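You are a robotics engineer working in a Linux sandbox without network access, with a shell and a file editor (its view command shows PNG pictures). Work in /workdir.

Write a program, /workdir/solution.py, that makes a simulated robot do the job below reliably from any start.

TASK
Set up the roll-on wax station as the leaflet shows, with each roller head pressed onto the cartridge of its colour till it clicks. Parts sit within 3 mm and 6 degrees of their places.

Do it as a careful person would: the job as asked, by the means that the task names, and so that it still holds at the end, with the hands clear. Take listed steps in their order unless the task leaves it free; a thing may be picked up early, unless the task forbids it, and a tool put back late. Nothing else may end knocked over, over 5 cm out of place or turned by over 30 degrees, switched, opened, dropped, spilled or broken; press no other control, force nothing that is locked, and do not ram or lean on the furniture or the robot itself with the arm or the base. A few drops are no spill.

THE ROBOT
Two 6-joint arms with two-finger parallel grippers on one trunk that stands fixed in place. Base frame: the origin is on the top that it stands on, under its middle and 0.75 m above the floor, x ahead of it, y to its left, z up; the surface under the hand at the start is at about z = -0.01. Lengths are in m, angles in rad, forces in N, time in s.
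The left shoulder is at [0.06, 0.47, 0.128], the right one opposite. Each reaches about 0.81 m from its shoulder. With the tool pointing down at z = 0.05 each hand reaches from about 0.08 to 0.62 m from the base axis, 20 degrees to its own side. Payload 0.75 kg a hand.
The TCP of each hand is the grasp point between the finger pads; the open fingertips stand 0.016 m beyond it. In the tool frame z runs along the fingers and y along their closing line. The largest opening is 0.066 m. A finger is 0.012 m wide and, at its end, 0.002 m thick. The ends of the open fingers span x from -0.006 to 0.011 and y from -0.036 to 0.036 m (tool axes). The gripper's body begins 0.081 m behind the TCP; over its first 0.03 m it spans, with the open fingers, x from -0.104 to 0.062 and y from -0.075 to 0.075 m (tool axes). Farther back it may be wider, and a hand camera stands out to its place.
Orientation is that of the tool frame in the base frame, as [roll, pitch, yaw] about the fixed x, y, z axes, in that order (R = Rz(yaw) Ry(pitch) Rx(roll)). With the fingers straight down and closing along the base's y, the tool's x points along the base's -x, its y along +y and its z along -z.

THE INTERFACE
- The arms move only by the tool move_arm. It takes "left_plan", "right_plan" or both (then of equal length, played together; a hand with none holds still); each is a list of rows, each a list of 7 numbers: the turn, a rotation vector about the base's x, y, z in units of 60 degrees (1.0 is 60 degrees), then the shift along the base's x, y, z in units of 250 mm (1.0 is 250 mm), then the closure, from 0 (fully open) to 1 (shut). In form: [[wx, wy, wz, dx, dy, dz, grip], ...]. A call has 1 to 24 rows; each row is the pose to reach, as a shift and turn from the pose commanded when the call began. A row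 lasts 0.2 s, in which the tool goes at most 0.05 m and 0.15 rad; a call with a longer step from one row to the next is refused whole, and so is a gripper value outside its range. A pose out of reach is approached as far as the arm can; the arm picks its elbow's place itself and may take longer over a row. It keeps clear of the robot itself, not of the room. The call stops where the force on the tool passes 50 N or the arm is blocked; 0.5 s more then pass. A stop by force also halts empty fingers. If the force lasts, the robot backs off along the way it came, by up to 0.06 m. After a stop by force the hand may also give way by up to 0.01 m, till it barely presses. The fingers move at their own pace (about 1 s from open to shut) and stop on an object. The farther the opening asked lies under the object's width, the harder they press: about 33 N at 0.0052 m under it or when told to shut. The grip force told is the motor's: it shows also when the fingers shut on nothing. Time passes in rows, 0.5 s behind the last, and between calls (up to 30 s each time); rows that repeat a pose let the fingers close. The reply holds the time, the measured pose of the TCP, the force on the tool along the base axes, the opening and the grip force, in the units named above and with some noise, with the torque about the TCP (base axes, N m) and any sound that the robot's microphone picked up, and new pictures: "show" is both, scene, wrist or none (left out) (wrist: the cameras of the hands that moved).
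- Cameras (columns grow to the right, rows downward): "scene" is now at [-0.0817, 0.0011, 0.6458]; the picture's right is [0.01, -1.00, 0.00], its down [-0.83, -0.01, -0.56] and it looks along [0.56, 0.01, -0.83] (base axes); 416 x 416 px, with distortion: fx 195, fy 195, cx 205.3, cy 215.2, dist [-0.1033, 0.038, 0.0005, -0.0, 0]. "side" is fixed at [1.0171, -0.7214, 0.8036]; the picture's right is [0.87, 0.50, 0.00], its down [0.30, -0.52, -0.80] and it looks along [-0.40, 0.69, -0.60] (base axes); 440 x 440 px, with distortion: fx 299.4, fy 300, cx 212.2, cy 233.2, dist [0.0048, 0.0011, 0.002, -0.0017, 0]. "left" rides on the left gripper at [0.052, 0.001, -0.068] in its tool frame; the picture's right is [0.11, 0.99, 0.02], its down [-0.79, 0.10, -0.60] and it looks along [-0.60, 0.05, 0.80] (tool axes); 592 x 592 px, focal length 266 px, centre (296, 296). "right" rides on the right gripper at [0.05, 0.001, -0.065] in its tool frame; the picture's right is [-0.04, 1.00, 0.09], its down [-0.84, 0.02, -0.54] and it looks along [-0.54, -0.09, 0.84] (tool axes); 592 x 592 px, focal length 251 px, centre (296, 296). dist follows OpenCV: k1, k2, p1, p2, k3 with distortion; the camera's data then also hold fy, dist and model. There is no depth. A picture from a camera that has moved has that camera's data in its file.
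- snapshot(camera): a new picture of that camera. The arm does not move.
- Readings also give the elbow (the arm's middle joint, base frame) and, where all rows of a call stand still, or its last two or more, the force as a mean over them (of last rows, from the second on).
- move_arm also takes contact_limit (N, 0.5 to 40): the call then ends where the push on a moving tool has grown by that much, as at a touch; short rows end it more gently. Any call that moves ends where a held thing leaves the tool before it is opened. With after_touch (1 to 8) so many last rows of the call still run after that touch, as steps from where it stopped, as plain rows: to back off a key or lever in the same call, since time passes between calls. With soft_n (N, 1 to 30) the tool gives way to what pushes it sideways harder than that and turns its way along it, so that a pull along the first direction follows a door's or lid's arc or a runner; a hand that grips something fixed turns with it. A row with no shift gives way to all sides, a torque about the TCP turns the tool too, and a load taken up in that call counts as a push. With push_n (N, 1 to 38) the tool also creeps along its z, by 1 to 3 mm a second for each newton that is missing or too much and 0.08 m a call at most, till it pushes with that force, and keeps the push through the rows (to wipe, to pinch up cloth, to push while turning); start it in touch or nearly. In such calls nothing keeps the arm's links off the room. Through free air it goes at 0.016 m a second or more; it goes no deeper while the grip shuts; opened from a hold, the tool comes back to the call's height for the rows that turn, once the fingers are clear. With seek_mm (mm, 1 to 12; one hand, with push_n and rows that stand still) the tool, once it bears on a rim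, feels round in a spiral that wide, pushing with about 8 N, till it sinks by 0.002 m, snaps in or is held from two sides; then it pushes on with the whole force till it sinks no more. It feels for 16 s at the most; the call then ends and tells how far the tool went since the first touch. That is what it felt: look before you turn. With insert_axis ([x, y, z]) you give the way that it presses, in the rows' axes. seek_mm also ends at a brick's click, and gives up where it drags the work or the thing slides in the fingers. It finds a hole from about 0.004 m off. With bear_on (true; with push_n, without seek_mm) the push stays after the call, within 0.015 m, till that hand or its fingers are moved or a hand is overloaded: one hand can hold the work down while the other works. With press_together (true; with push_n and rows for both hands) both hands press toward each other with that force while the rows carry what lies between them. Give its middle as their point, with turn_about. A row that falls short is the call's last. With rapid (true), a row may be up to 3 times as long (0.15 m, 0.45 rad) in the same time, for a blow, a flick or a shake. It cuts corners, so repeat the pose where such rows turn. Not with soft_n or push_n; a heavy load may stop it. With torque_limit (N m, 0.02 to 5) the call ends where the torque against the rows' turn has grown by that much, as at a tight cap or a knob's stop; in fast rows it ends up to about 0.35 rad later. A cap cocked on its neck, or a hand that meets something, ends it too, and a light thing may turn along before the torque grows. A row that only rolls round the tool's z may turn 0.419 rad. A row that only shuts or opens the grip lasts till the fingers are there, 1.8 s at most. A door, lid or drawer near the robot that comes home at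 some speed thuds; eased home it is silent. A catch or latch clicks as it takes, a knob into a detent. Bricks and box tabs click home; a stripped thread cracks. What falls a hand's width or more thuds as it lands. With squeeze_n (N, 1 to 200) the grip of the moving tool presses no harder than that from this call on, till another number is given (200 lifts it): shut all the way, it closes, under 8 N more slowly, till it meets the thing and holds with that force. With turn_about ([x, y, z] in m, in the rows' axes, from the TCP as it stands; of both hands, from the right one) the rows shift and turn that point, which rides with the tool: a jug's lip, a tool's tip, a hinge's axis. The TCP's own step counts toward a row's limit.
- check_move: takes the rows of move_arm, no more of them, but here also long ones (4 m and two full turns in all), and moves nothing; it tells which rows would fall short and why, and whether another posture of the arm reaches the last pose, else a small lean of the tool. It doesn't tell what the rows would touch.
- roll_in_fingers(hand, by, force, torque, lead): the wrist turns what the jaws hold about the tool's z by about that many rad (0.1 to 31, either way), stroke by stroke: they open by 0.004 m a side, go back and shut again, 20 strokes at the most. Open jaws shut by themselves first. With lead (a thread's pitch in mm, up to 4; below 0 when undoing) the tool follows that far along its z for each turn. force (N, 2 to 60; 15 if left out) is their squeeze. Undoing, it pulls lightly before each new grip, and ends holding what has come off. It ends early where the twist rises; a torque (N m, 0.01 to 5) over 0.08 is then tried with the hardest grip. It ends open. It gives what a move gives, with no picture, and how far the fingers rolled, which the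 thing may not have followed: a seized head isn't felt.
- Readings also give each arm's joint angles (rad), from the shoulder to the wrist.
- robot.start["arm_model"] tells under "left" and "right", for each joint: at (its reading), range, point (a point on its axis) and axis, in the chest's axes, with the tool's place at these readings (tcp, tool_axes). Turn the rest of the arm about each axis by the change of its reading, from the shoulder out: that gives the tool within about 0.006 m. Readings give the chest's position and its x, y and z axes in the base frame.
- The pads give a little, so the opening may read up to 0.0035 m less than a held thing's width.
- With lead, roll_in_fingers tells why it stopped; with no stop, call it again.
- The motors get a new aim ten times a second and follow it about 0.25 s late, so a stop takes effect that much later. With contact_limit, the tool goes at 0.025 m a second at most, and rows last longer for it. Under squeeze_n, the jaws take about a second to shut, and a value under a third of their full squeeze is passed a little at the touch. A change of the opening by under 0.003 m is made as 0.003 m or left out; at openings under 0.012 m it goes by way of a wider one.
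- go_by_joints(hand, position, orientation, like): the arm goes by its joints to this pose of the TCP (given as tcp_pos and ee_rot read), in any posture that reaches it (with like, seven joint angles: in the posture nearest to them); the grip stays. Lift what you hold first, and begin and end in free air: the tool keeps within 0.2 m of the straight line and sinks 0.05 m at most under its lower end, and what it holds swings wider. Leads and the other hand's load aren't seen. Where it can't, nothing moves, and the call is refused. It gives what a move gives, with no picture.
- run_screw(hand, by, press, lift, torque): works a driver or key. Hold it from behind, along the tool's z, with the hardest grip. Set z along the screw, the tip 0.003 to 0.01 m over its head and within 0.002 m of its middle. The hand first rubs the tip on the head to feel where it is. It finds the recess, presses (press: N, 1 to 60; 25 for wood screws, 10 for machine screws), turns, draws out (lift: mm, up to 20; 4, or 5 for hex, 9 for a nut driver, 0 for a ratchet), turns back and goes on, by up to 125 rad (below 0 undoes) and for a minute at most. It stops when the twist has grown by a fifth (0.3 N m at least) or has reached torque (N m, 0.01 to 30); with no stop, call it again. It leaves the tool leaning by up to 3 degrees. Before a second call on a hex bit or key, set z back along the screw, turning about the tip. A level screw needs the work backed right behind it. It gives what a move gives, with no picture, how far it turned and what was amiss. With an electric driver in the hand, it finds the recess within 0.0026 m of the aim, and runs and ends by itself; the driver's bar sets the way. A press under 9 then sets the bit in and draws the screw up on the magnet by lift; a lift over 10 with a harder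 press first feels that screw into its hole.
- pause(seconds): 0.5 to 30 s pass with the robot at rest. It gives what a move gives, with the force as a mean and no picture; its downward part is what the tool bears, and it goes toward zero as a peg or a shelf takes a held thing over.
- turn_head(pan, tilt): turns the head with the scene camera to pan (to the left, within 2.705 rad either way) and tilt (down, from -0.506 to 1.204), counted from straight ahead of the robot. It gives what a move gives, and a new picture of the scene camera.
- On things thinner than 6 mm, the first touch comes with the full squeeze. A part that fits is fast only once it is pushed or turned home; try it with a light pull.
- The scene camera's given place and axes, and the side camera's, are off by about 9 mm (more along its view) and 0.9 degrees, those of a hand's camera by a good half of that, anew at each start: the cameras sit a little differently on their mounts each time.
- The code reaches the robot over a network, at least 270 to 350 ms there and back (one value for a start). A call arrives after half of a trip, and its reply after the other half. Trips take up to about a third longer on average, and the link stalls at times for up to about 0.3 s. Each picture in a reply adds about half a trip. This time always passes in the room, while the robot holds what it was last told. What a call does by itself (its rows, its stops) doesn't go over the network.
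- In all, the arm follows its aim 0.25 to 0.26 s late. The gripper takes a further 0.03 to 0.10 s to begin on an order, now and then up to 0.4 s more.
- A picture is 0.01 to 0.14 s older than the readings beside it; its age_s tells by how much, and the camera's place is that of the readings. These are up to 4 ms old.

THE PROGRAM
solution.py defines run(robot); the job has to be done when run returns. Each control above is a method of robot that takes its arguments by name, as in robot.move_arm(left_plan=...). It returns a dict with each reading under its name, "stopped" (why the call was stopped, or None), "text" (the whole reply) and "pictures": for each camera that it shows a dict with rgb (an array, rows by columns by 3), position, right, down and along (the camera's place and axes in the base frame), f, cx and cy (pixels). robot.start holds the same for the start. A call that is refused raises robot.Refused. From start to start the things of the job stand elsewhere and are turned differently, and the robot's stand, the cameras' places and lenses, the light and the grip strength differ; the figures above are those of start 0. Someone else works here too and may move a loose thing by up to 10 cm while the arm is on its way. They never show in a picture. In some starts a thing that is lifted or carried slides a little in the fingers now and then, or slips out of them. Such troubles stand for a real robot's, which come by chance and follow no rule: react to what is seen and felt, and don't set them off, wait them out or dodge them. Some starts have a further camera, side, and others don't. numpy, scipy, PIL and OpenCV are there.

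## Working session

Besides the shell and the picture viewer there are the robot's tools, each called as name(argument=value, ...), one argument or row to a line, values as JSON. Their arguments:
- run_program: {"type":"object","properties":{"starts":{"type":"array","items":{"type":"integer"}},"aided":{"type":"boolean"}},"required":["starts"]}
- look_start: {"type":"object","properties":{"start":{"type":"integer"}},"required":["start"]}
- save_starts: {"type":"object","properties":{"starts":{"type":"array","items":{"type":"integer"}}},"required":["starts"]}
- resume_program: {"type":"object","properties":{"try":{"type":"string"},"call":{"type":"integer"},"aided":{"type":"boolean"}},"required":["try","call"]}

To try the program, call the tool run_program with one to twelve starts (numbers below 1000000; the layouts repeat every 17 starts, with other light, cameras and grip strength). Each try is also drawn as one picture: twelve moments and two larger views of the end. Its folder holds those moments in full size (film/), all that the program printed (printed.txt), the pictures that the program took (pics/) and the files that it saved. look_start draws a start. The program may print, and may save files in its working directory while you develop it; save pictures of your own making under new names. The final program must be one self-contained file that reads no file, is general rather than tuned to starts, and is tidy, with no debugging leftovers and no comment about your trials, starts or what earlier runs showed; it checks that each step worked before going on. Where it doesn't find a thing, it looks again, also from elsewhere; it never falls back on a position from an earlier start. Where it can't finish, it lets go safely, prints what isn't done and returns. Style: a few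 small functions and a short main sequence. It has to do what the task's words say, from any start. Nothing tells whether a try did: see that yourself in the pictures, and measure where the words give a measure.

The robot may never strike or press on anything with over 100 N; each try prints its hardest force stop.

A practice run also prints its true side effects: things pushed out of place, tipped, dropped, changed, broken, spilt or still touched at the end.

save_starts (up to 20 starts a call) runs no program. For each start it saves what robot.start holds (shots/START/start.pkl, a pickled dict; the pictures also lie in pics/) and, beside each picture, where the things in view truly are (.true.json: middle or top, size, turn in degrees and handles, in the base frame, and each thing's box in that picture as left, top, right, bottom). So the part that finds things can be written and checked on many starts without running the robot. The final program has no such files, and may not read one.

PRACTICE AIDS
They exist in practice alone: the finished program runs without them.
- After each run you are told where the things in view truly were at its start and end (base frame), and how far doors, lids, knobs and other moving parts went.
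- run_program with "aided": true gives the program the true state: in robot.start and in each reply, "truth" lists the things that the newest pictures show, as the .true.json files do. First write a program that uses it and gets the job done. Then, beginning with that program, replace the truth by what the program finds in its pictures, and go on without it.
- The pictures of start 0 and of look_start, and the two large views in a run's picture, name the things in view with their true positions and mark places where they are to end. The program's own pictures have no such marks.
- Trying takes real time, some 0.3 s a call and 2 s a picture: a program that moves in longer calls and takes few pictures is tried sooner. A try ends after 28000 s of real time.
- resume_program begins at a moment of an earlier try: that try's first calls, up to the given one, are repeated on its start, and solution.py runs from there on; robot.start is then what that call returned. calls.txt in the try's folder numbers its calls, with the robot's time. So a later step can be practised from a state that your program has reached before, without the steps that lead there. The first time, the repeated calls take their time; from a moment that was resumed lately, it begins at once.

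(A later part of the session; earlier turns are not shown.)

```bash
cd /workdir && cat src/e_survey.py src/f_scene.py
```

```text
# ---------------------------------------------------------------- survey and calibration

# Tool poses of the left hand (the right one mirrors them): x, y, z in cm, lean about x and y, roll.
PARK = (30, 50, 28, 0, 0, 0)
SURVEY = [(21, 50, 21, -30, -20, -45), (23, 52, 20, -5, 15, -70), (39, 40, 21, -20, 30, -40),
          (50, 48, 21, -35, -5, -95), (49, 52, 21, -10, -30, -100), (40, 34, 26, 15, -10, -130),
          (40, 18, 26, -10, -35, -165), (39, 17, 20, -35, -10, -140), (21, 9, 24, -25, -25, -120),
          (30, 26, 20, 20, -30, -55), (23, 8, 23, -20, 30, -30), (21, 9, 20, 20, -25, 45),
          (20, 28, 20, 30, 5, 0), (24, 29, 25, -35, 10, 5)]
LIKELY_ERRORS = np.r_[np.array([1.5, 0.5, 0.5, 3, 2, 2]) * DEG, [5 * MM] * 3, [0.3 * DEG] * 3,
                      [2 * MM] * 3, [0.23 * DEG] * 3]


def station(arm, numbers):
    x, y, z, about_x, about_y, roll = np.multiply(numbers, 1 if arm.side == "left" else [1, -1, 1, -1, 1, -1])
    lean = turn([about_x * DEG, about_y * DEG, 0])
    return arm.joints(shift([x / 100, y / 100, z / 100]) @ lean @ turn(Z * roll * DEG) @ turn(Y * np.pi))


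def match_features(views):
    """Features seen in two views, as rows: the two view numbers, the two rays, the feature's size."""
    sift, features, rows = cv2.SIFT_create(1200, contrastThreshold=0.015, enable_precise_upscale=True), [], []
    for view in views:
        keys, codes = sift.detectAndCompute(cv2.cvtColor(view.rgb, cv2.COLOR_RGB2GRAY), None)
        features.append((view.rays(np.array([k.pt for k in keys])), np.sqrt(codes / codes.sum(1, keepdims=True)),
                         np.array([k.size for k in keys])))
    for i, j in itertools.combinations(range(len(views)), 2):
        (rays, codes, size), (other_rays, other_codes, other_size) = features[i], features[j]
        unlike = 1 - codes @ other_codes.T
        partner, (best, second) = unlike.argmin(1), np.partition(unlike, 1)[:, :2].T
        pairs = np.c_[np.tile([i, j], (len(rays), 1)), rays, other_rays[partner], np.hypot(size, other_size[partner])]
        pairs = pairs[(best < 0.6 * second) & (unlike.min(0)[partner] == best)
                      & (norm(rays - other_rays[partner], axis=1) > 0.012)]
        if len(pairs) >= 15:
            _, agree = cv2.findEssentialMat(pairs[:, 2:4], pairs[:, 5:7], np.eye(3), cv2.USAC_FAST, 0.999, 0.0046)
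            if agree is not None and agree.sum() >= 12:
                rows.append(pairs[agree.ravel() > 0])
    if len(rows) < len(views):
        raise Trouble("the pictures have too little in common to calibrate the arms")
    return np.vstack(rows)


def sight_lines(views, matches):
    """For both views of each match: the camera's pose and the direction of its ray."""
    poses = np.array([view.locate() for view in views])[matches[:, :2].T.astype(int)]
    return poses, dot(poses[..., :3, :3], np.array([matches[:, None, 2:5], matches[:, None, 5:8]]))


def calibrate(arms, views, matches):
    """Find the errors of both arms with which the two rays of every match meet."""
    def misses(x):
        for arm, errors in zip(arms, x.reshape(2, -1)):
            arm.errors = errors * LIKELY_ERRORS
        poses, rays = sight_lines(views, matches)
        normals = np.cross(poses[1, :, :3, 3] - poses[0, :, :3, 3], rays[::-1])
        slope = norm(np.cross(normals, poses[..., :3, 2]), axis=(0, 2))
        return 260 * dot(rays[0], normals[0]) / slope / (0.2 + 0.02 * matches[:, 8])

    x, steps = np.zeros(36), np.eye(36)
    for tolerance in (60, 30, 15, 8, 4, 2, 1.5, 1.5, 1.5, 1.5):
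        miss = misses(x)
        J = np.array([(misses(x + 0.001 * step) - miss) / 0.001 for step in steps])
        weighted = J * 0.5 / (tolerance ** 2 + miss ** 2)
        x -= np.linalg.solve(weighted @ J.T + steps, weighted @ miss + x)
    if np.median(abs(misses(x))) > 3:
        raise Trouble("the calibration of the arms does not fit the pictures")


def survey(arms):
    """Photograph the table from many sides, one hand after the other."""
    views = []
    for arm in arms:
        arm.jump(station(arm, PARK))
    for arm in arms:
        for numbers in SURVEY:
            arm.swing(station(arm, numbers))
            views.append(View(arm))
        arm.swing(station(arm, PARK))
    return views


# ---------------------------------------------------------------- finding the things

HEAD_OF = {"yellow": "wide head", "pink": "medium head", "green": "narrow head"}
ENOUGH = 0.58        # the share of its outline that proves a part to be there
BOARD, VOXEL, JOLT = 7.5 * MM, 3.75 * MM, np.repeat([3 * MM, 4 * DEG], 3)
AREA = np.array([[0.02, -0.66], [0.76, 0.66]])
DIRECTIONS = np.float32([(turn(Z * yaw * DEG) @ turn(Y * tilt * DEG))[:3, 2] for tilt, yaws in (
    (0, [0]), (90, range(0, 180, 15)), (45, range(0, 360, 45))) for yaw in yaws])
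ROBOT = [block((130, 110), -20, 700, at=(-15, 0))] + [
    block((foot, foot), z0, z1, (top, top), (60, y))
    for y in (-470, 470) for foot, z0, z1, top in ((204, -20, 12, 204), (195, 12, 50, 130), (130, 50, 150, 110))]


class Part:
    def __init__(self, model, scale, colour=None):
        self.kind, self.colour, self.scale = model.split()[-1], colour, scale
        self.name = f"{colour} {self.kind}" if colour else self.kind
        self.shape, self.fitting = Shape(model, scale), FITTINGS.get(self.kind)
        self.pose = self.last_seen = self.holder = self.place = None
        self.fitted, self.pressed, self.setbacks = False, False, []        # setbacks: the moves that failed

    def at(self, x, y, z):
        """The pose of a point of the part's drawing."""
        return self.pose @ shift(np.array([x, y, z]) * MM * self.scale - self.shape.middle)

    def home(self):
        place = self.place if self.holder.kind == "dock" else (0, 0)
        return self.holder.at(*place, self.fitting.rest) @ shift(self.shape.middle)

    def depth(self):
        return self.fitting.depth * MM * self.scale

    def off_home(self, pose):
        """How far beside and above its place the part's foot is at this pose, and how far it leans."""
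        pose = shift(self.shape.middle) @ inv(self.home()) @ pose @ shift(-self.shape.middle)
        return norm(pose[:2, 3]), pose[2, 3], np.arccos(min(pose[2, 2], 1))

    def needs_press(self):
        """Whether the part stands straight in a tight seat, so that it only has to be pressed home."""
        aside, height, lean = self.off_home(self.pose)
        deep = height < self.depth() - 0.01
        return (self.kind in PRESSED_AT and (deep or not self.pressed) and aside < (5 if deep else 1.5) * MM
                and height < self.depth() + 1 * MM and lean < 4 * DEG)

    def rests_on(self, other):
        return self.fitted and (self.holder is other or self.holder.rests_on(other))

    def lose(self, pose):
        self.pose, self.last_seen, self.fitted = None, pose, False

    def solids(self):
        return [] if self.pose is None else [faces(apply(self.pose, c)) for c in self.shape.blocks]


def edge_volume(views, colour, grid):
    """For each voxel and each of the DIRECTIONS: in what share of the views an edge runs there."""
    points = np.float32(grid.reshape(len(grid), -1, 3))
    votes, count = np.zeros((grid.size // 3, len(DIRECTIONS)), np.float32), 2.0
    for view in views:
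        free = cv2.resize(np.float32(view.free), view.rgb.shape[1::-1])[..., None]
        planes = cv2.remap(np.dstack([view.edges(colour) * free, free]), view.pixels(points), None, cv2.INTER_NEAREST)
        planes = planes.reshape(-1, 4) * (norm(points - np.float32(view.eye), axis=-1) > 0.09).reshape(-1, 1)
        lit = np.flatnonzero(planes[:, 0])
        normals, count = planes[lit, :3], count + planes[:, 3:]
        votes[lit] += np.maximum(norm(normals, axis=1, keepdims=True) - 3 * abs(normals @ DIRECTIONS.T), 0)
    volume = np.uint8(255 * votes / count).reshape(*grid.shape[:3], -1)
    return volume - np.minimum(volume, uniform_filter(volume, (7, 7, 7, 1)))


def lattice(area, heights):
    return np.stack(np.meshgrid(*(np.arange(*ends, VOXEL) for ends in area.T), heights, indexing="ij"), -1)


def find_dock(views):
    """The purple dock, and with it the scale of the kit."""
    plane = lattice(AREA, [0.03])[:, :, 0]
    seen = np.array([view.shows(plane) for view in views])
    purple = (seen * [view.sample(plane, view.tinted("purple")) for view in views]).sum(0) / (seen.sum(0) + 2)
    patches = np.uint8(purple > 0.5 * cv2.blur(purple, (25, 25)).max())
    outlines = cv2.findContours(patches, cv2.RETR_EXTERNAL, cv2.CHAIN_APPROX_SIMPLE)[0]
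    if not outlines:
        raise Trouble("the dock is not in sight")
    a, b, c, _ = cv2.boxPoints(cv2.minAreaRect(max(outlines, key=cv2.contourArea)))[:, ::-1] * VOXEL + AREA[0]
    length = max(a - b, c - b, key=norm)
    pose, scale = frame([*(a + c) / 2, 0.02], Z, [*length * -np.sign(length[1]), 0]), 0.96
    for step, reaches in ((0.03, (12, 12, 8, 4, 2)), (0.012, (3, 2)), (0.005, (2, 1)), (0.002, (1, 1))):
        trials = [(s, *fit(Shape("dock", s), pose, views, (), reaches)) for s in scale + step * np.arange(-2, 3)]
        scale, pose, found, count = max(trials, key=lambda t: t[2].sum() / t[3].sum())
    if found.sum() < 0.4 * count.sum():
        raise Trouble("the purple thing in sight does not look like the dock")
    dock = Part("dock", scale)
    dock.pose = pose
    return dock


def bay_colours(dock, views):
    """The colour that belongs in each bay, from the dots in front of the bays."""
    dots = np.array([[dock.at(x + dx, -44, 40)[:3, 3] for dx in (-2, 0, 2)] for x, _ in BAYS])
    votes = {colour: sum((view.shows(dots) & (view.sample(dots, view.tinted(colour)) > 0)).sum(1) for view in views)
             for colour in HEAD_OF}
    LOG("dots", votes)  #DEV
    return max(itertools.permutations(HEAD_OF), key=lambda order: sum(votes[c][i] for i, c in enumerate(order)))


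def find_leaflet(views, matches, table):
    """A wedge round the leaflet, from the printed features that rise above the table behind the dock."""
    poses, rays = sight_lines(views, matches)
    eyes, rays = poses[..., :3, 3], unit(rays)
    normal, span = np.cross(*rays), eyes[1] - eyes[0]
    points = eyes[0] + rays[0] * (dot(np.cross(span, rays[1]), normal) / (dot(normal, normal) + 1e-12))[:, None]
    points = apply(inv(table), points[(norm(normal, axis=1) > 0.1) & (abs(dot(span, unit(normal))) < 2 * MM)])
    points = points[(abs(points - [0, 0.25, 0.18]) < [0.5, 0.13, 0.16]).all(1)]
    if len(points) < 20:
        raise Trouble("the leaflet is not in sight")
    a, b, c = random.choice(points, (3, 200))
    normals = unit(np.cross(b - a, c - a))
    near = (abs(points @ normals.T - dot(a, normals)) < 3 * MM) & (abs(normals[:, 1]) > 0.5)
    on = points[near[:, near.sum(0).argmax()]]
    skew, lean, foot = np.linalg.lstsq(np.c_[on[:, 0], on[:, 2], np.ones(len(on))], on[:, 1])[0]
    left, right = np.percentile(on[:, 0], [0.5, 99.5])
    height, middle = on[:, 2].max() + 0.02, (left + right) / 2
    width = max(right - left, 0.84 - (right - left)) / MM
    stand = table @ frame([middle, foot + skew * middle + lean * height, 0], Z, [1, skew, 0])
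    return apply(stand, block((width, 2 * abs(lean) * height / MM + 10), 0, height / MM, (width, 10)))


def resting_turns(kind):
    """The ways a part can stand or lie on a flat top, then those in which it can lean on something."""
    leans = [(0, 0), (90, 0), (0, 90), (109 if kind == "head" else 180, 0)]
    level = [turn(Z * yaw * DEG) @ turn(X * a * DEG) @ turn(Y * b * DEG)
             for a, b in leans + [(11, 0), (0, 10)] for yaw in range(0, 360 if a % 180 or b else 180, 9)]
    tipped = [turn(Z * yaw * DEG) @ turn(X * tilt * DEG) @ turn(Z * spin * DEG) for tilt in range(12, 130, 12)
              for spin in range(0, 180, 30 if tilt < 30 else 15) for yaw in range(0, 360, 12)]
    return level, tipped


def guesses(shape, turns, volume, grid, per_place, supports):
    """Poses, turned in one of these ways, at which a shape matches a volume of edge evidence; best first.
    Without supports it rests on the table or the board; with them, it is next to one at any height."""
    if supports:
        gaps = np.array([clearance(layer, supports, 0.07) for layer in grid])
        around = uniform_filter(np.float32(volume.max(3)) ** 3, round(shape.size.max() / VOXEL) + 2)
        around *= (gaps > shape.size.min() / 2 - VOXEL) & (gaps < shape.size.max() / 2 + VOXEL)
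        seeds = np.argwhere(around > np.quantile(around, 0.94))
    else:
        seeds = np.argwhere(cv2.dilate(volume[:, :, 4:].max((2, 3)), np.ones((13, 13))) > 35)
        seeds = np.vstack([np.c_[seeds, np.full(len(seeds), level)] for level in (0, 2)])
    padded = np.ascontiguousarray(np.pad(volume.T, [(0, 0)] + [(18, 18)] * 3))
    strides, found, given = np.array(padded.strides[::-1]), [], []
    surface, starts = shape.points + shape.radius * unit(shape.face_a + shape.face_b), (seeds + 18) @ strides[:3]
    for R in turns if len(seeds) else ():
        rest = R if supports else shift(-Z * apply(R, shape.corners)[:, 2].min()) @ R
        cells = np.c_[np.round(apply(rest, surface) / VOXEL), abs(apply(R, shape.along) @ DIRECTIONS.T).argmax(1)]
        in_sight = np.maximum(shape.face_a @ R[2, :3], shape.face_b @ R[2, :3]) > -0.3
        cells, best = cells[in_sight].astype(int) @ strides, np.arange(len(seeds))
        for some, keep in ((cells[::1 + len(cells) // 25], 400), (cells, 20)):
            scores = padded.take(starts[best] + some[:, None]).sum(0) / len(some) ** 0.5
            top = np.argpartition(-scores, min(keep, len(best) - 1))[:keep]
            best, scores = best[top], scores[top]
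        found += [(shift(grid[tuple(seed)]) @ rest, score) for score, seed in zip(scores, seeds[best])]
    for T, _ in best_first(found):
        near = [P for P in given if norm(T[:3, 3] - P[:3, 3]) < 0.025]
        if len(near) < per_place and not any(norm(T[:3, 3] - P[:3, 3]) < 0.01 and T[:3, 2] @ P[:3, 2] > 0.93
                                     and abs(T[:3, 0] @ P[:3, 0]) > 0.93 for P in near):
            given.append(T)
            yield T


def best_first(fits):
    return sorted(fits, key=lambda pose_and_share: -pose_and_share[1])


def open_end_down(shape, pose, views, solids):
    """A cover's pose with its foot at the open end, which looks less milky than the sides next to it."""
    options = np.array([turn(Y * quarter * np.pi / 2) for quarter in range(4)])
    borders = 1.0 * (shape.face_a @ options[:, :3, 2].T < -0.9) - (shape.face_b @ options[:, :3, 2].T < -0.9)
    pairs, steps, count = apply(pose, shape.points - np.array([shape.face_b, shape.face_a]) * 6 * MM), 0, 10
    for view in views:
        ray = unit(shape.points - apply(inv(pose), view.eye))
        a, b = dot(ray, shape.face_a), dot(ray, shape.face_b)
        seen = ((a * b > 0) & (np.minimum(abs(a), abs(b)) > 0.3) & view.shows(pairs).all(0)
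                & ~hidden(pairs[0], view.eye[None], solids) & (norm(view.eye - pose[:3, 3]) < 0.45))
        milky = view.sample(pairs, cv2.blur(view.rgb, (3, 3))) @ [-0.9, 0.05, 1.05]
        steps, count = steps + np.clip(milky[0] - milky[1], -10, 10) * seen @ borders, count + seen @ abs(borders)
    return pose @ options[np.argmin(steps / count - 2 * (pose @ options)[:, 2, 2])]


class Scene:
    """What is known of the things on the table."""

    def __init__(self, arms, views, matches):
        self.arms, self.dock, self.stale = arms, find_dock(views), False
        scale = self.dock.scale
        board = self.dock.at(0, 0, 0)
        self.table = board @ shift(-Z * BOARD)
        self.tops = [apply(self.table, block((3000, 3000), -200, 0)), apply(board, block((840, 300), -50, 0) * scale)]
        self.racks = [apply(board, block(size, 0, 14, at=at) * scale)
                      for size, at in (((262, 44), (273, 70)), ((96, 40), (-349, -60)))]
        self.leaflet = find_leaflet(views, matches, self.table)
        self.parts = ([Part(model, scale, colour) for colour, head in HEAD_OF.items() for model in ("cartridge", head)]
                      + [Part(model, scale) for model in ["warmer"] * 3 + ["carton"] + ["cover"] * 3])

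    def standing(self, but=None):
        return [part for part in [self.dock] + self.parts if part.pose is not None and part is not but]

    def blocks(self, but=None):
        return ROBOT + self.racks + [self.leaflet] + [apply(p.pose, c) for p in self.standing(but) for c in p.shape.blocks]

    def obstacles(self, but):
        return np.float32([faces(c) for c in self.tops + self.blocks(but)] + [faces(self.leaflet) - [0, 0, 0, 0.008]])

    def opaque(self, but):
        held = [apply(arm.load(), c) for arm in self.arms if arm.held not in (None, but) for c in arm.held.shape.blocks]
        return ([faces(c) for c in self.racks + [self.leaflet] + held]
                + [solid for part in self.standing(but) if part.kind != "cover" for solid in part.solids()])

    def fit(self, part, pose, views, **options):
        """Fit a part in the nearest views that show it: its pose, and what share of its outline is there."""
        solids, middle = self.opaque(part), pose[:3, 3]
        near = sorted(views, key=lambda v: norm(v.eye - middle) / (0.05 + v.shows(apply(pose, part.shape.corners)).mean()))
        pose, found, count = fit(part.shape, pose, near[:10], solids, **options)
        sunken = clearance(apply(pose, part.shape.corners), [faces(top) for top in self.tops]).min() < -4 * MM
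        return pose, 0 if sunken else found.sum() / (count.sum() + 20)

    def search(self, views, near=None):
        """Look for the parts whose places are not known: all over the table, or near a point and at any height."""
        area = AREA if near is None else np.clip(near[:2] + [[-0.22], [0.22]], *AREA)
        grid = lattice(area, self.table[2, 3] + np.arange(0, 0.122 if near is None else 0.23, VOXEL))
        for colour, group in itertools.groupby([p for p in self.parts if p.pose is None], lambda p: p.colour):
            volume = edge_volume(views, colour, grid)
            lit = volume.max(3) > 10
            for _, alike in itertools.groupby(group, lambda p: p.kind):
                volume[lit] *= np.hstack([clearance(some, [faces(c) for c in self.blocks()], 5 * MM) > 4 * MM
                                          for some in np.array_split(grid[lit], 20)])[:, None]
                self.volume = volume  #DEV
                self.assign(list(alike), views, volume, grid, near is not None)

    def assign(self, parts, views, volume, grid, any_height):
        """Give parts that are all alike the best of the guessed poses that the pictures bear out."""
        first, (level, tipped) = parts[0], resting_turns(parts[0].kind)
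        supports = [faces(c) for c in self.racks] + [s for p in self.standing() if p.kind != "head" for s in p.solids()]
        for turns, next_to in [(level, None), (tipped, None)] + [(level + tipped, supports)] * any_height:
            poses, fits = guesses(first.shape, turns, volume, grid, 40 if first.colour else 4, next_to), []
            for count in (30, 30, 60):
                fits += [self.identify(first, T, views) for T in itertools.islice(poses, count)]
                for best in (8, 4, 2) if first.colour else ():
                    fits += [self.identify(first, moved(T, random.normal(0, JOLT)), views)
                             for T, _ in best_first(fits)[:best] * 3]
                for pose, share in best_first(fits):
                    if share > ENOUGH and self.has_room(first, pose):
                        parts[0].share, parts[0].tries = share, len(fits)  #DEV
                        parts[0].pose, parts = pose, parts[1:]
                        if not parts:
                            return

    def has_room(self, part, pose):
        """Whether nothing else is where the part's middle would be; a cover may be round a head."""
        others = [other for other in self.standing() if {part.kind, other.kind} != {"cover", "head"}]
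        solids = [faces(c) for c in ROBOT + self.racks + [self.leaflet]] + [s for p in others for s in p.solids()]
        return clearance(pose[:3, 3], solids) > 6 * MM

    def identify(self, part, guess, views):
        pose, share = self.fit(part, guess, views)
        if part.kind == "cover" and share > 0.3:
            pose = open_end_down(part.shape, pose, views, self.opaque(part))
        if part.kind == "carton" and pose[2, 2] < 0:
            pose = pose @ turn(X * np.pi)
        return self.fit(part, pose, views) if share > 0.3 else (pose, share)
```

```bash
cd /workdir && cat src/g_plan.py
```

```text
# ---------------------------------------------------------------- planning

HAND = [block((58, 150), -115, -81, at=(-4, 0)), block((50, 44), -140, -82, at=(-83, 0)),
        block((26, 20), -95, -64, at=(51, 0)), block((70, 56), -200, -115)]
LIMBS = {1: fill(block((110, 90), 150, 335, at=(35, 0)), 0.05), 2: fill(block((60, 80), -25, 325), 0.04)}
PINCH, TIPS = np.array([2, 0, 10]) * MM, np.array([[-5, 0, 16], [10, 0, 16]]) * MM
SLACK, BACK_OFF, LIFT = 0.016, 0.06, 0.05
DETOUR = 2          # cost of putting a part down on its way
Grip = namedtuple("Grip", "tool width opening cost")        # tool: the tool's pose in the part's frame
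Move = namedtuple("Move", "arm grip target cost")


@functools.cache
def hand_points(opening):
    gaps = [0.007, 0.015] * 2 + [0.018] * len(HAND)
    return np.vstack([fill(c, gap) for c, gap in zip(fingers(min(opening, FULLY_OPEN)) + HAND, gaps)])


def room(arm, q, on_tool, solids):
    """The clearance of an arm, and of points that ride on its tool, at each row of joint angles."""
    frames = arm.base() @ chain(q)
    return np.min([clearance(points @ frames[i, :, :3, :3].swapaxes(1, 2) + frames[i, :, None, :3, 3], solids).min(1)
                   for i, points in [*LIMBS.items(), (5, on_tool)]], 0)


@functools.cache
def grips(part):
    """All the ways to hold a part: by its broad faces or its narrow ones, with the hand at any angle."""
    found, solids, heights = [], [faces(c) for c in part.shape.blocks], part.fitting.holds
    for height, shy, axis, angle in itertools.product(heights, (0, 3.5), (Y, -Y, X, -X), np.arange(0, 360, 6) * DEG):
        along, width = turn(axis * angle)[:3, 2], abs(axis) @ part.shape.size
        tool = frame(-along * shy * MM, along, np.cross(axis, along)) @ shift(-PINCH)
        tool[2, 3] += height * MM * part.scale - part.shape.middle[2] - apply(tool, TIPS)[:, 2].min()
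        if (width < FULLY_OPEN + 0.5 * MM and (not shy or axis[0] and part.colour)
                and clearance(apply(tool, hand_points(width + SLACK)), solids).min() > -0.5 * MM):
            cost = 2 * abs(axis[0]) + heights.index(height) + 0.3 * shy
            found.append(Grip(tool, width, min(width + SLACK, FULLY_OPEN), cost))
    return found


def odd_grips(part):
    """Random grips for a part in a tight spot: shallow, off its middle, askew, or with little slack."""
    found, solids, body = [], [faces(c) for c in part.shape.blocks], part.shape.blocks[0]
    for axis in random.choice([Y, -Y, X, -X], 15000):
        along, width = turn(axis * random.uniform(0, 2 * np.pi))[:3, 2], abs(axis) @ part.shape.size
        pinch = random.uniform(body.min(0) + 5 * MM, body.max(0) - 5 * MM) * (1 - abs(axis))
        askew = random.uniform(-1, 1, 3) * [40, 0, 15] * random.random() * DEG
        tool = frame(pinch, along, np.cross(axis, along)) @ turn(askew) @ shift(Y * random.normal(0, 2 * MM) - PINCH)
        opening = min(round(width + random.uniform(0.007, 0.02) + 0.02 * norm(askew), 3), FULLY_OPEN)
        if width < FULLY_OPEN + 0.5 * MM and (part.pose @ tool)[2, 2] < -0.4:
            gap = clearance(apply(tool, hand_points(opening)), solids).min()
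            if gap > min(1 * MM, (opening - width) / 2 - 1.5 * MM):
                found.append(Grip(tool, width, opening, 6 * norm(askew) + 6 * MM / (gap + 2 * MM)))
    return found


def grip_costs(arm, options, pose, solids, lift=LIFT):
    """For each grip, how awkward it is for the arm to take or leave a part at a pose; inf if it cannot."""
    tools = pose @ np.array([grip.tool for grip in options])
    stops = [tools @ shift(-Z * BACK_OFF * s) for s in (0, 0.4, 1)] + [shift(Z * lift * s) @ tools for s in (0.4, 1)]
    q, costs = arm.joints(np.stack(stops, 1)), np.full(len(tools), np.inf)
    for i in np.flatnonzero(in_range(q).all(1) & (tools[:, 2, 2] < -0.4) & (np.ptp(q, axis=1).max(1) < 1.5)):
        gap = room(arm, q[i], hand_points(options[i].opening), solids).min()
        if gap > 1 * MM:
            strain = 0.05 / (0.05 + np.minimum(q[i] - LOWEST, HIGHEST - q[i]).min()) + 0.2 / (q[i, :, 2].min() - 0.35)
            lever = norm(apply(tools[i], PINCH)[:2] - pose[:2, 3])
            costs[i] = options[i].cost + 4 * (1 + tools[i, 2, 2]) + 6 * MM / (gap + MM) + strain + lever / 0.04
    return costs


def fitting_costs(arm, part, home, solids):
    """Like grip_costs, for the part's place: held by its broad faces, with the camera looking down its side."""
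    apt = [grip.width == part.shape.size[1] and abs(apply(grip.tool, arm.camera)[0]) > part.shape.size[0] / 2 + 0.016
           and grip.tool[2, 2] < -0.6 for grip in grips(part)]
    return grip_costs(arm, grips(part), home, solids, part.fitting.hover * MM) + np.where(apt, 0, np.inf)


def cheapest(part, takes, leaves):
    """The best move, from the costs of taking {arm: costs} and of leaving [(arm, target, costs)]."""
    moves = [Move(arm, grips(part)[np.argmin(takes[arm] + costs)], target, np.min(takes[arm] + costs))
             for arm, target, costs in leaves]
    return min(moves, key=lambda move: move.cost)


def leans(part):
    """How a part may be tipped when it is let go: upright, nearly so if it rocks back, or on a side."""
    return np.array([0 * X, 19 * X, 109 * X] if part.kind == "head" else [0 * X, 90 * X, 90 * Y]) * DEG


def rocked(part, pose):
    """Where a part comes to stand that is let go on an edge of its foot."""
    if not 0.9 < pose[2, 2] < 0.99:
        return pose
    edge = apply(pose, -np.sign(pose[2, :3]) * [0, 1, 1] * part.shape.size / 2)
    return swung(pose[:3, 2], Z, edge) @ pose


def free_spots(scene, part, lean):
    """Poses with this lean in which the part could be put down well clear of everything."""
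    others, body = np.float32([faces(c) for c in scene.blocks(part)]), fill(part.shape.blocks[0], 0.015)
    draws = np.random.default_rng(len(part.setbacks)).uniform([-0.38, -0.24, 0, 0], [0.38, 0.13, 2, 2], (8000, 4))
    for *spot, yaw, way_round in draws:
        rest = turn(Z * np.pi * yaw) @ turn(lean) @ turn(Z * np.pi * int(way_round))
        corners = apply(rest, part.shape.corners)
        beyond = (abs(corners[:, :2] + spot) - np.array([0.42, 0.15]) * part.scale).max(1)
        if beyond.max() < -0.01 or beyond.min() > 0.01:
            pose = scene.table @ shift([*spot, BOARD * (beyond[0] < 0) - corners[:, 2].min()]) @ rest
            roomy = all(norm(pose[:2, 3] - shoulder[:2]) > ELBOW_ROOM for shoulder in SHOULDERS.values())
            if roomy and pose[0, 3] > 0.13 and clearance(apply(pose, body), others).min() > 0.02:
                yield pose


def taking_costs(arm, part, options, solids):
    """Like grip_costs, where the part is now; grips like those that have failed cost more."""
    costs, tools = grip_costs(arm, options, part.pose, solids), np.array([grip.tool for grip in options])
    costs[np.argsort(costs)[150:]] = np.inf
    for i in np.flatnonzero(costs < np.inf):
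        if arm.cramped([part.pose @ tools[i] @ shift(-Z * back) for back in (BACK_OFF, 0)]):
            costs[i] = np.inf
    return costs + sum(3 * np.exp(-10 * norm(tools - move.grip.tool, axis=(1, 2)) ** 2)
                       for move in part.setbacks if move.arm is arm)


def takes_and_fits(scene, part):
    """The costs of taking a part where it is, and of fitting it in its place either way round."""
    solids, homes = scene.obstacles(part), [part.home(), part.home() @ turn(Z * np.pi)]
    return ({arm: taking_costs(arm, part, grips(part), solids) for arm in scene.arms},
            [(arm, home, fitting_costs(arm, part, home, solids)) for arm in scene.arms for home in homes])


def direct_move(scene, part):
    return cheapest(part, *takes_and_fits(scene, part))


def plan_move(scene, part):
    """The next move for a part: straight to its place if that is handy, else to a better spot on the table."""
    solids, (takes, fits) = scene.obstacles(part), takes_and_fits(scene, part)
    best = direct = cheapest(part, takes, fits)
    least = min(costs.min() for _, _, costs in fits) + min(costs.min() for costs in takes.values())
    if direct.cost > least + DETOUR + 1:
        ways, leaves = leans(part)[:1 if part.pose[2, 2] > 0.9 else None], fits
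        spots = [(T, *({arm: grip_costs(arm, grips(part), pose, solids) for arm in scene.arms} for pose in (T, rocked(part, T))))
                 for lean in ways for T in itertools.islice(free_spots(scene, part, lean), 40 if lean[1] else 120)]
        for _ in ways:
            onward = [DETOUR + (T is not rocked(part, T)) + cheapest(part, again, leaves).cost for T, _, again in spots]
            leaves = fits + [(arm, T, there[arm] + cost) for (T, there, _), cost in zip(spots, onward) for arm in there]
        best = cheapest(part, takes, leaves)
    return (best, best.cost == direct.cost) if best.cost < np.inf else (plan_rescue(scene, part), False)


def plan_rescue(scene, part):
    """A move that only gets a part out of a tight spot, to be put down wherever its grip allows."""
    options, solids = grips(part) + odd_grips(part), scene.obstacles(part)
    takes = {arm: taking_costs(arm, part, options, solids) for arm in scene.arms}
    arm = min(takes, key=lambda arm: takes[arm].min())
    if takes[arm].min() == np.inf:
        raise Trouble("neither hand can get at it")
    return Move(arm, options[takes[arm].argmin()], None, takes[arm].min())


def plan_press(scene, part):
    """An arm, and a tool pose in the part's frame at which its fingertips bear on the part from above."""
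    (height, opening), solids = np.multiply(PRESSED_AT[part.kind], MM * part.scale), scene.obstacles(part)
    for lean, arm, yaw in itertools.product((0, 12, -12, 24, -24), scene.arms, (0, np.pi)):
        tool = shift(Z * height - part.shape.middle) @ turn(Z * yaw) @ turn(Y * (180 + lean) * DEG) @ shift(-TIPS.mean(0))
        q = arm.joints(np.array([shift(Z * z) @ part.pose @ tool for z in (LIFT, 0, -part.off_home(part.pose)[1])]))
        if in_range(q).all() and room(arm, q, hand_points(opening), solids).min() > 1 * MM:
            return arm, tool, opening
    raise Trouble("neither hand can press on it")


def riding(arm):
    """Points of the hand and of what it holds, in the tool frame."""
    if not arm.held:
        return hand_points(arm.opening)
    return np.vstack([hand_points(arm.width)] + [apply(arm.in_hand, fill(c, 0.012)) for c in arm.held.shape.blocks])


def plan_retreat(scene, arm):
    """A pose in free air: straight up with a part in the hand and straight back without, as far as the arm can."""
    tool, options = arm.tool(), []
    for way in (Z if arm.held else -tool[:3, 2], unit(Z + (SHOULDERS[arm.side] - tool[:3, 3]) * [1, 1, 0])):
        tools = np.array([shift(way * length) @ tool for length in np.arange(0, 0.13, 0.01)])
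        q = arm.joints(tools)
        gaps = room(arm, q[:1 + np.cumprod(in_range(q[1:], 0.1)).sum()], riding(arm), scene.obstacles(None))
        options.append((min(gaps.max(), 0.01), tools[np.minimum(gaps, 0.03).argmax()]))
    return max(options, key=lambda pair: pair[0])[1]


def plan_put_down(scene, arm):
    """A free spot for the part in the hand, upright if the grip allows."""
    solids = scene.obstacles(None)
    for lean in [*leans(arm.held), Y * np.pi / 2, X * np.pi]:
        for spot in itertools.islice(free_spots(scene, arm.held, lean), random.integers(100), None):
            q = arm.joints(np.array([spot, shift(Z * LIFT) @ spot]) @ inv(arm.in_hand))
            if in_range(q).all() and room(arm, q, hand_points(arm.width + SLACK), solids).min() > 0:
                return spot
    raise Trouble("there is no spot to put it down")


def plan_way(scene, arm, goal):
    """A curve in joint space from where the arm is to the goal that keeps clear of everything."""
    on_tool, solids, start, s = riding(arm), scene.obstacles(None), arm.goal, np.linspace(0, 1, 50)
    if not (in_range(goal, 0.1) and room(arm, goal[None], on_tool, solids)[0] > 0):
        raise Trouble(f"the {arm.side} arm cannot get there")
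    for attempt in range(800):
        size, ramp = min(attempt / 60, 1), s * (0.06 if attempt < 400 else 0.02)
        knots = np.linspace(start, goal, 4)
        knots[1:3] += size * (random.normal(0, 0.25, (2, 6)) - np.outer(random.random(2), [0, 0.8, 0.3, 0, -0.6, 0]))
        knots[1:3] += min(attempt, 1) * np.outer(random.random(2) * [-1, 1], goal - start) / 3
        way = BPoly(knots[:, None], [0, 1])
        q = way(s)
        if in_range(q[3:], 0.11).all():
            gaps = room(arm, q, on_tool, solids)
            if (gaps > np.minimum(0.025, np.minimum(gaps[0] + ramp, gaps[-1] + ramp[::-1])) - 2 * MM).all():
                return way
    raise Trouble(f"there is no clear way for the {arm.side} arm")


def plan_look(scene, arm, point, earlier, distance):
    """Joint angles for a close look at a point, from another side than the earlier views."""
    turns = Rotation.from_rotvec(random.normal(0, 0.45, (600, 3)) * [1, 1, 0]) * Rotation.from_rotvec(np.outer(random.uniform(-np.pi, np.pi, 600), Z))
    tools = np.tile(shift(point), (600, 1, 1))
    tools[:, :3, :3] = turns.as_matrix() * [-1, 1, -1]
    tools[:, :3, 3] -= dot(tools[:, :3, :3], random.uniform([0, 0, distance], [0.03, 0, distance + 0.06], (600, 1, 3)))
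    q, eyes = arm.joints(tools), tools[:, :3, :3] @ arm.camera + tools[:, :3, 3]
    alike = sum(np.exp(6 * (unit(eyes - point) @ unit(view.eye - point) - 1)) for view in earlier)
    costs = 4 * alike + 0.5 * abs(q - arm.goal).max(1) + 8 * norm(eyes - point, axis=1) + 3 * hidden(eyes, point + 0.04 * unit(eyes - point), scene.opaque(None))
    solids = scene.obstacles(None)
    apt = in_range(q) & (tools[:, 2, 3] > 0.135) & (norm(tools[:, :2, 3] - SHOULDERS[arm.side][:2], axis=1) > 0.18)
    for i in np.argsort(costs):
        if apt[i] and room(arm, q[i:i + 1], hand_points(arm.opening), solids)[0] > 0.03:
            return q[i]
    raise Trouble(f"the {arm.side} hand cannot get a look at it")
```

```bash
cd /workdir && cat src/h_skills.py
```

```text
# ---------------------------------------------------------------- keeping track of the things

STEADY = (0.7, 0.7, 0.4, 0.15, 0.15, 0.7)        # mm and degrees by which a thing at rest may seem to move


def travel(scene, arm, goal):
    """Move an arm through free air, once the other one is out of the way."""
    for other in scene.arms:
        if other is not arm:
            park(scene, other)
    arm.bias = np.zeros(6)
    arm.follow(plan_way(scene, arm, goal))


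def park(scene, arm):
    if abs(arm.goal - station(arm, PARK)).max() > 0.05:
        arm.follow(plan_way(scene, arm, station(arm, PARK)))


def look(scene, arm, point, count=1, views=(), distance=0.11):
    views = list(views)
    for _ in range(count):
        travel(scene, arm, plan_look(scene, arm, point, views, distance))
        views.append(View(arm))
    return views


def nearest_arm(scene, point):
    return min(scene.arms, key=lambda arm: norm(point - SHOULDERS[arm.side]))


def best_fit(scene, part, views, trials, about):
    """The best fit from (pose, doubt) trials, with its share of outline found; the first is favoured."""
    solids, fits = scene.opaque(part), []
    for pose, doubt in trials:
        reaches = (6, 4, 3, 2, 1, 1) if fits else (3, 2, 1, 1)
        pose, found, count = fit(part.shape, pose, views, solids, reaches, doubt, about)
        fits.append((pose, (found.sum() + 2) / (count.sum() + 4) - 0.06 * bool(fits)))
    pose, share = best_first(fits)[0]
    LOG("  fit", part.name, difference(np.eye(4), inv(about) @ pose @ inv(trials[0][0]) @ about) / U, f"{fits[0][1]:.2f} {share:.2f}", count, pic=(views[-1], part, pose))  #DEV
    return pose, share


def confirm(scene, part, views):
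    """Measure a standing or lying thing anew; tell whether it is still about where it was."""
    trials = [(part.pose, STEADY), (part.pose, (5, 5, 0.4, 0.15, 0.15, 5))]
    pose, share = best_fit(scene, part, views, trials, shift(part.pose[:3, 3]))
    if share > 0.8 * ENOUGH:
        part.pose = pose
    return part.pose is pose


def move_along(scene, holder, before):
    """What is fitted goes along with what holds it."""
    for part in scene.parts:
        if part.rests_on(holder):
            part.pose = holder.pose @ inv(before) @ part.pose


def track(scene, holder, views):
    """Measure the station anew, from the dock up to this holder. Fitted parts have hardly any play."""
    if holder.holder:
        track(scene, holder.holder, views)
    before = holder.pose
    if not holder.holder and not confirm(scene, holder, views):
        scene.stale = True
        raise Trouble("the dock is not where it was seen")
    if holder.holder:
        holder.pose, found, count = fit(holder.shape, holder.home(), views, scene.opaque(holder), (2, 1, 1), STEADY)
        LOG("  track", holder.name, difference(np.eye(4), inv(holder.home()) @ holder.pose) / U, found, count, pic=(views[-1], holder, holder.pose))  #DEV
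        if found.sum() < 0.35 * count.sum() - 8:
            for part in [holder] + [part for part in scene.parts if part.rests_on(holder)]:
                part.lose(part.pose)
            raise Trouble(f"the {holder.name} is no longer in its place")
    move_along(scene, holder, before)


def review(scene, view):
    """Give up the places of loose parts that a close picture should show and does not."""
    for part in scene.standing(scene.dock):
        if not part.fitted and norm(part.pose[:3, 3] - view.eye) < 0.3:
            _, found, count = fit(part.shape, part.pose, [view], scene.opaque(part), (2, 1, 1), (1,) * 6)
            if count[0] > 40 and found[0] < 0.5 * ENOUGH * count[0]:
                LOG("REVIEW lost", part.name, found / count, count, pic=(view, part, part.pose))  #DEV
                part.lose(part.pose)


def search_table(scene):
    """Photograph the whole table again, and find the dock and all loose parts anew."""
    views, before = [], scene.dock.pose
    LOG("SEARCH TABLE")  #DEV
    for arm, numbers in itertools.product(scene.arms, SURVEY):
        with contextlib.suppress(Trouble):
            travel(scene, arm, station(arm, numbers + random.uniform(-1, 1, 6) * [1, 1, 0, 4, 4, 15]))
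            views.append(View(arm))
    scene.dock.pose, scene.stale = find_dock(views).pose, False
    move_along(scene, scene.dock, before)
    for part in scene.standing(scene.dock):
        if not part.fitted and not confirm(scene, part, views):
            part.lose(part.pose)
    KEEP("table", scene, views)  #DEV
    scene.search(views)
    scene.search(views, scene.dock.pose[:3, 3])


def in_place(scene, arm, part):
    """Look for a part in and on its seat in the station, and tell whether it is all the way home."""
    views = look(scene, arm, apply(part.home(), Z * part.shape.size[2] / 2), 3)
    track(scene, part.holder, views)
    KEEP("place", scene, views, part)  #DEV
    home, foot = part.home(), shift(-part.shape.middle)
    perches = [shift(Z * height) for height in np.arange(0, part.depth() + 0.004, 0.005)]
    perches += [shift(Z * part.depth()) @ turn(axis * lean * DEG) @ shift(-Z * sunk)
                for axis in (X, Y) for lean in (-20, -10, 10, 20) for sunk in (0, 0.01)]
    trials = [(home, (1.5, 1.5, 2, 0.4, 0.4, 2))] + [(home @ foot @ T @ inv(foot), (4, 4, 5, 6, 6, 5)) for T in perches]
    pose, share = best_fit(scene, part, views, trials, home @ shift(Z * part.shape.size[2] / 2))
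    LOG("IN PLACE", part.name, difference(np.eye(4), inv(home) @ pose) / U, round(share, 2))  #DEV
    if share < 0.9 * ENOUGH:
        part.lose(shift(Z * part.depth()) @ home)
        return False
    part.pose = pose
    return all(apart(home, pose) < [2.7 * MM, 5 * DEG])


def search_nearby(scene):
    """Look for each part that has just gone missing round the place where it was last seen."""
    for part in sorted(scene.parts, key=lambda part: list(FITTINGS).index(part.kind)):
        seen = part.last_seen
        if part.pose is None and seen is not None:
            arm = nearest_arm(scene, seen[:3, 3])
            if part.holder and part.holder.pose is not None and part.off_home(seen)[0] < 0.02:
                part.fitted = in_place(scene, arm, part)
            if part.pose is None:
                views = look(scene, arm, np.r_[seen[:2, 3], 0.04], 8, distance=0.17)
                KEEP("near", scene, views)  #DEV
                scene.search(views, seen[:3, 3])
                LOG("SEARCH NEAR", part.name, seen[:3, 3], part.pose is not None and (part.pose[:3, 3], part.pose[2, :3], round(part.share * 100)))  #DEV
        part.last_seen = None


# ---------------------------------------------------------------- handling the parts

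def measure_in_hand(scene, arm):
    """Measure how the part sits in the fingers, where it may have slid."""
    part, view = arm.held, View(arm)
    INHAND(scene, arm, view)  #DEV
    pose, pinch = view.tool @ arm.in_hand, view.tool @ shift(PINCH)
    slides = [pinch @ shift([x, 0, z]) @ turn(Y * angle) @ inv(pinch)
              for x, z, angle in itertools.product((0, -0.007, 0.007), (0, 0.008, -0.008), (0, -0.15, 0.15))]
    trials = [(pose, (0.7, 0.5, 0.7, 0.5, 1, 0.4))] + [(T @ pose, (6, 0.7, 6, 0.7, 8, 0.7)) for T in slides]
    pose, share = best_fit(scene, part, [view], trials, pinch)
    if share < 0.6 * ENOUGH:
        raise Trouble("it cannot be made out in the fingers")
    arm.in_hand = inv(view.tool) @ pose
    return view


def squared_up(in_hand):
    """How a part sits in the tool frame once the pads have centred it and lie flat on its faces."""
    facing = max(np.hstack([in_hand[:3, :3], -in_hand[:3, :3]]).T, key=Y.dot)
    in_hand = swung(facing, Y, PINCH) @ in_hand
    return shift(-Y * in_hand[1, 3]) @ in_hand


def grasp(scene, part, arm, grip, views):
    """Close in on a part, making sure on the way that it is still there, and shut the fingers on it."""
    arm.opening = grip.opening
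    travel(scene, arm, arm.joints(part.pose @ grip.tool @ shift(-Z * BACK_OFF)))
    nearest = apply(inv(grip.tool), part.shape.corners)[:, 2].min()
    arm.line(part.pose @ grip.tool @ shift(Z * max(nearest - 0.02, -BACK_OFF)))
    view = View(arm)
    if not (confirm(scene, part, [view]) and confirm(scene, part, views + [view])):
        part.lose(part.pose)
        raise Trouble("it is no longer where it was seen")
    tool = part.pose @ grip.tool
    arm.line(tool @ shift(Z * max(nearest - 0.02, -BACK_OFF)))
    arm.settle(0.5 * MM + (arm.opening - grip.width) / 12, tries=8)
    arm.line(tool, 0.2)
    arm.settle(1 * MM)
    LOG("at grip", difference(tool, arm.tool()) / U)  #DEV
    arm.grip(0, part.fitting.squeeze)
    arm.width = float(arm.read("grip_width"))
    LOG("gripped", arm.width, round(grip.width, 4), arm.read("grasp_force"), difference(tool, arm.tool()) / U)  #DEV
    if not -4.5 * MM < arm.width - grip.width < 3 * MM or apart(tool, arm.tool())[0] > 7 * MM:
        part.lose(part.pose)
        raise Trouble(f"the fingers missed it and shut to {arm.width / MM:.0f} mm")
    arm.in_hand = squared_up(inv(arm.tool()) @ part.pose)
    arm.held, part.pose, part.pressed = part, None, False
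    INHAND(scene, arm, None)  #DEV


def let_go(arm):
    """Open the fingers a little and draw them back."""
    arm.held.pose, arm.held = arm.load(), None
    arm.grip(arm.width + SLACK * 0.8)
    arm.line(arm.tool() @ shift(-Z * BACK_OFF), 0.3)
    arm.opening = FULLY_OPEN


def height_over(arm, pose):
    return (inv(pose) @ arm.load())[2, 3]


def put_down(scene, arm, spot, on_anything=False):
    part = arm.held
    travel(scene, arm, arm.joints(shift(Z * LIFT) @ spot @ inv(arm.in_hand)))
    for height in (0.012, -0.002):
        measure_in_hand(scene, arm)
        arm.carry(shift(Z * height) @ spot, 0.15)
    LOG("put down", difference(spot, arm.load()) / U, arm.read("wrist_force"))  #DEV
    arm.relax()
    if apart(spot, arm.load())[0] > 8 * MM and not on_anything:
        raise Trouble("something is in the way where it was to be put down")
    let_go(arm)
    part.pose = rocked(part, spot)


def tap(arm, mouth):
    """Lower the part lightly onto the mouth of its seat; tell how far it sank in."""
    arm.carry(mouth @ shift(Z * 3 * MM), 0.2)
    arm.settle(0.6 * MM, apply(arm.in_hand, -arm.held.shape.middle))
    arm.carry(mouth @ shift(-Z * 6 * MM), 0.06)
    return -height_over(arm, mouth)


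def seat(arm, part):
    """The place of the part in the hand, that way round in which it is held."""
    home = part.home()
    return home @ turn(Z * np.pi * (home[:3, 0] @ arm.load()[:3, 0] < 0))


def push_home(arm, part):
    """Slide a part straight down its seat, pressing harder wherever it sticks, unless it tips or slips.
    Tell whether it came home: a head with a click, anything else by standing firm at the right height."""
    home = shift((arm.load() - seat(arm, part))[:3, 3] * [1, 1, 0]) @ seat(arm, part)
    force, step, trim, stalls, done, arm.clicked = 3, 5 * MM, np.zeros(3), 0, False, False
    for _ in range(50):
        height = height_over(arm, home)
        arm.carry(shift(trim) @ home @ shift(Z * max(height - step, min(height, 0))), 0.1, -Z * force, rows=3)
        LOG("push", round(force), FOOT(arm, part, home), arm.read("wrist_force"), trim[:2] / MM)  #DEV
        progress = height - height_over(arm, home)
        drift = (arm.tool() - home @ inv(arm.in_hand))[:3, 3] * [1, 1, 0]
        trim -= 0.7 * unit(drift) * max(norm(drift) - 0.8 * MM, 0)
        stalls = stalls + 1 if progress < 0.5 * MM else 0
        done = arm.clicked if part.kind == "head" else stalls > 1 and height < min(stalls - 1, 4) * MM
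        stuck = force >= part.fitting.push and stalls > 1 or norm(arm.read("wrist_force")) > 42
        tipping = norm(trim) > 7 * MM + 0.25 * (part.depth() - height)
        if done or stuck or tipping or height - progress < -6 * MM:
            break
        if progress < step / 2:
            force = min(force + (4 if norm(drift) < 2 * MM else 1.5), part.fitting.push)
        force = max(force - max(progress - step, 0) * 0.3 / MM, 3)
        step = np.clip(2 * progress, 3 * MM, 0.008 if part.kind == "cover" else 0.02)
    arm.relax()
    return done


def insert(scene, arm, target):
    """Tap the part on its seat, in a slowly widening pattern, and push it in where it sinks deepest.
    Tell whether it was felt to come home."""
    part, depths, promising = arm.held, [], 3.5 * MM
    travel(scene, arm, arm.joints(shift(Z * part.fitting.hover * MM) @ target @ inv(arm.in_hand)))
    for count in range(18):
        track(scene, part.holder, [measure_in_hand(scene, arm)])
        aside = 0.5 * MM * max(count - 3, 0) ** 0.5 * turn(Z * 2.4 * count)[:3, 0]
        mouth = seat(arm, part) @ shift(aside + Z * part.depth())
        arm.clicked = False
        depths.append(tap(arm, mouth))
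        LOG("TAP", part.kind, count, aside[:2] / MM, FOOT(arm, part, mouth @ shift(-aside)), arm.read("wrist_force"))  #DEV
        INHAND(scene, arm, None)  #DEV
        if arm.clicked and part.kind == "head":
            return True
        if depths[-1] > promising:
            if push_home(arm, part):
                return True
            measure_in_hand(scene, arm)
            _, height, lean = part.off_home(arm.load())
            if lean > 5 * DEG:
                raise Trouble("it tipped in the fingers when it was pushed")
            if height < max(part.depth() - 0.01, 0.01):
                return False
            promising = depths[-1] + 4 * MM
        promising = max(promising - 2.5 * MM, max(depths[-4:]) - 0.7 * MM)
        arm.carry(mouth @ shift(Z * 8 * MM))
    raise Trouble("it does not go into its seat")


def press(scene, part):
    """Press a part that stands proud in its seat home with the fingertips."""
    arm, tool, opening = plan_press(scene, part)
    LOG("===== PRESS", part.name, arm.side, "direct", 0)  #DEV
    part.pressed = True
    travel(scene, arm, arm.joints(shift(Z * LIFT) @ part.pose @ tool))
    confirm(scene, part, [View(arm)])
    arm.grip(opening)
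    arm.in_hand = inv(tool)
    arm.carry(shift(Z * 0.012) @ part.pose)
    arm.settle(0.6 * MM)
    arm.carry(part.pose, 0.06)
    push_home(arm, part)
    arm.line(shift(Z * LIFT) @ arm.tool(), 0.3)
    arm.opening = FULLY_OPEN
    part.fitted = in_place(scene, arm, part)
    if not part.fitted:
        raise Trouble("it is not seen to sit in its place after it was pressed")


def advance(scene, part, move, direct):
    """Take a part once: to its place if the move is direct, else to a handier spot on the table."""
    ANNOUNCE(part, move, direct)  #DEV
    arm = move.arm
    views = look(scene, arm, part.pose[:3, 3])
    review(scene, views[0])
    if any(other.last_seen is not None for other in scene.parts):
        return
    grasp(scene, part, arm, move.grip, views)
    arm.carry(shift(Z * LIFT) @ arm.load())
    measure_in_hand(scene, arm)
    if not direct:
        return put_down(scene, arm, plan_put_down(scene, arm) if move.target is None else move.target)
    felt_home = insert(scene, arm, move.target)
    arm.relax()
    let_go(arm)
    part.fitted = in_place(scene, arm, part) and (felt_home or part.kind not in PRESSED_AT)
    if not part.fitted:
        raise Trouble("it has not come home in its place")


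def recover(scene, arm, last_resort):
    """After trouble: get the hand clear and empty, with what it still holds put down in a free spot."""
    part = arm.held
    arm.relax()
    if part and arm.read("grip_width") < arm.width / 2:
        part.lose(arm.load())
        part = arm.held = None
    if not part and arm.opening == 0:
        arm.grip(arm.read("grip_width") + SLACK)
    arm.line(plan_retreat(scene, arm), 0.3)
    if part:
        put_down(scene, arm, plan_put_down(scene, arm), last_resort)
    arm.opening = FULLY_OPEN
```

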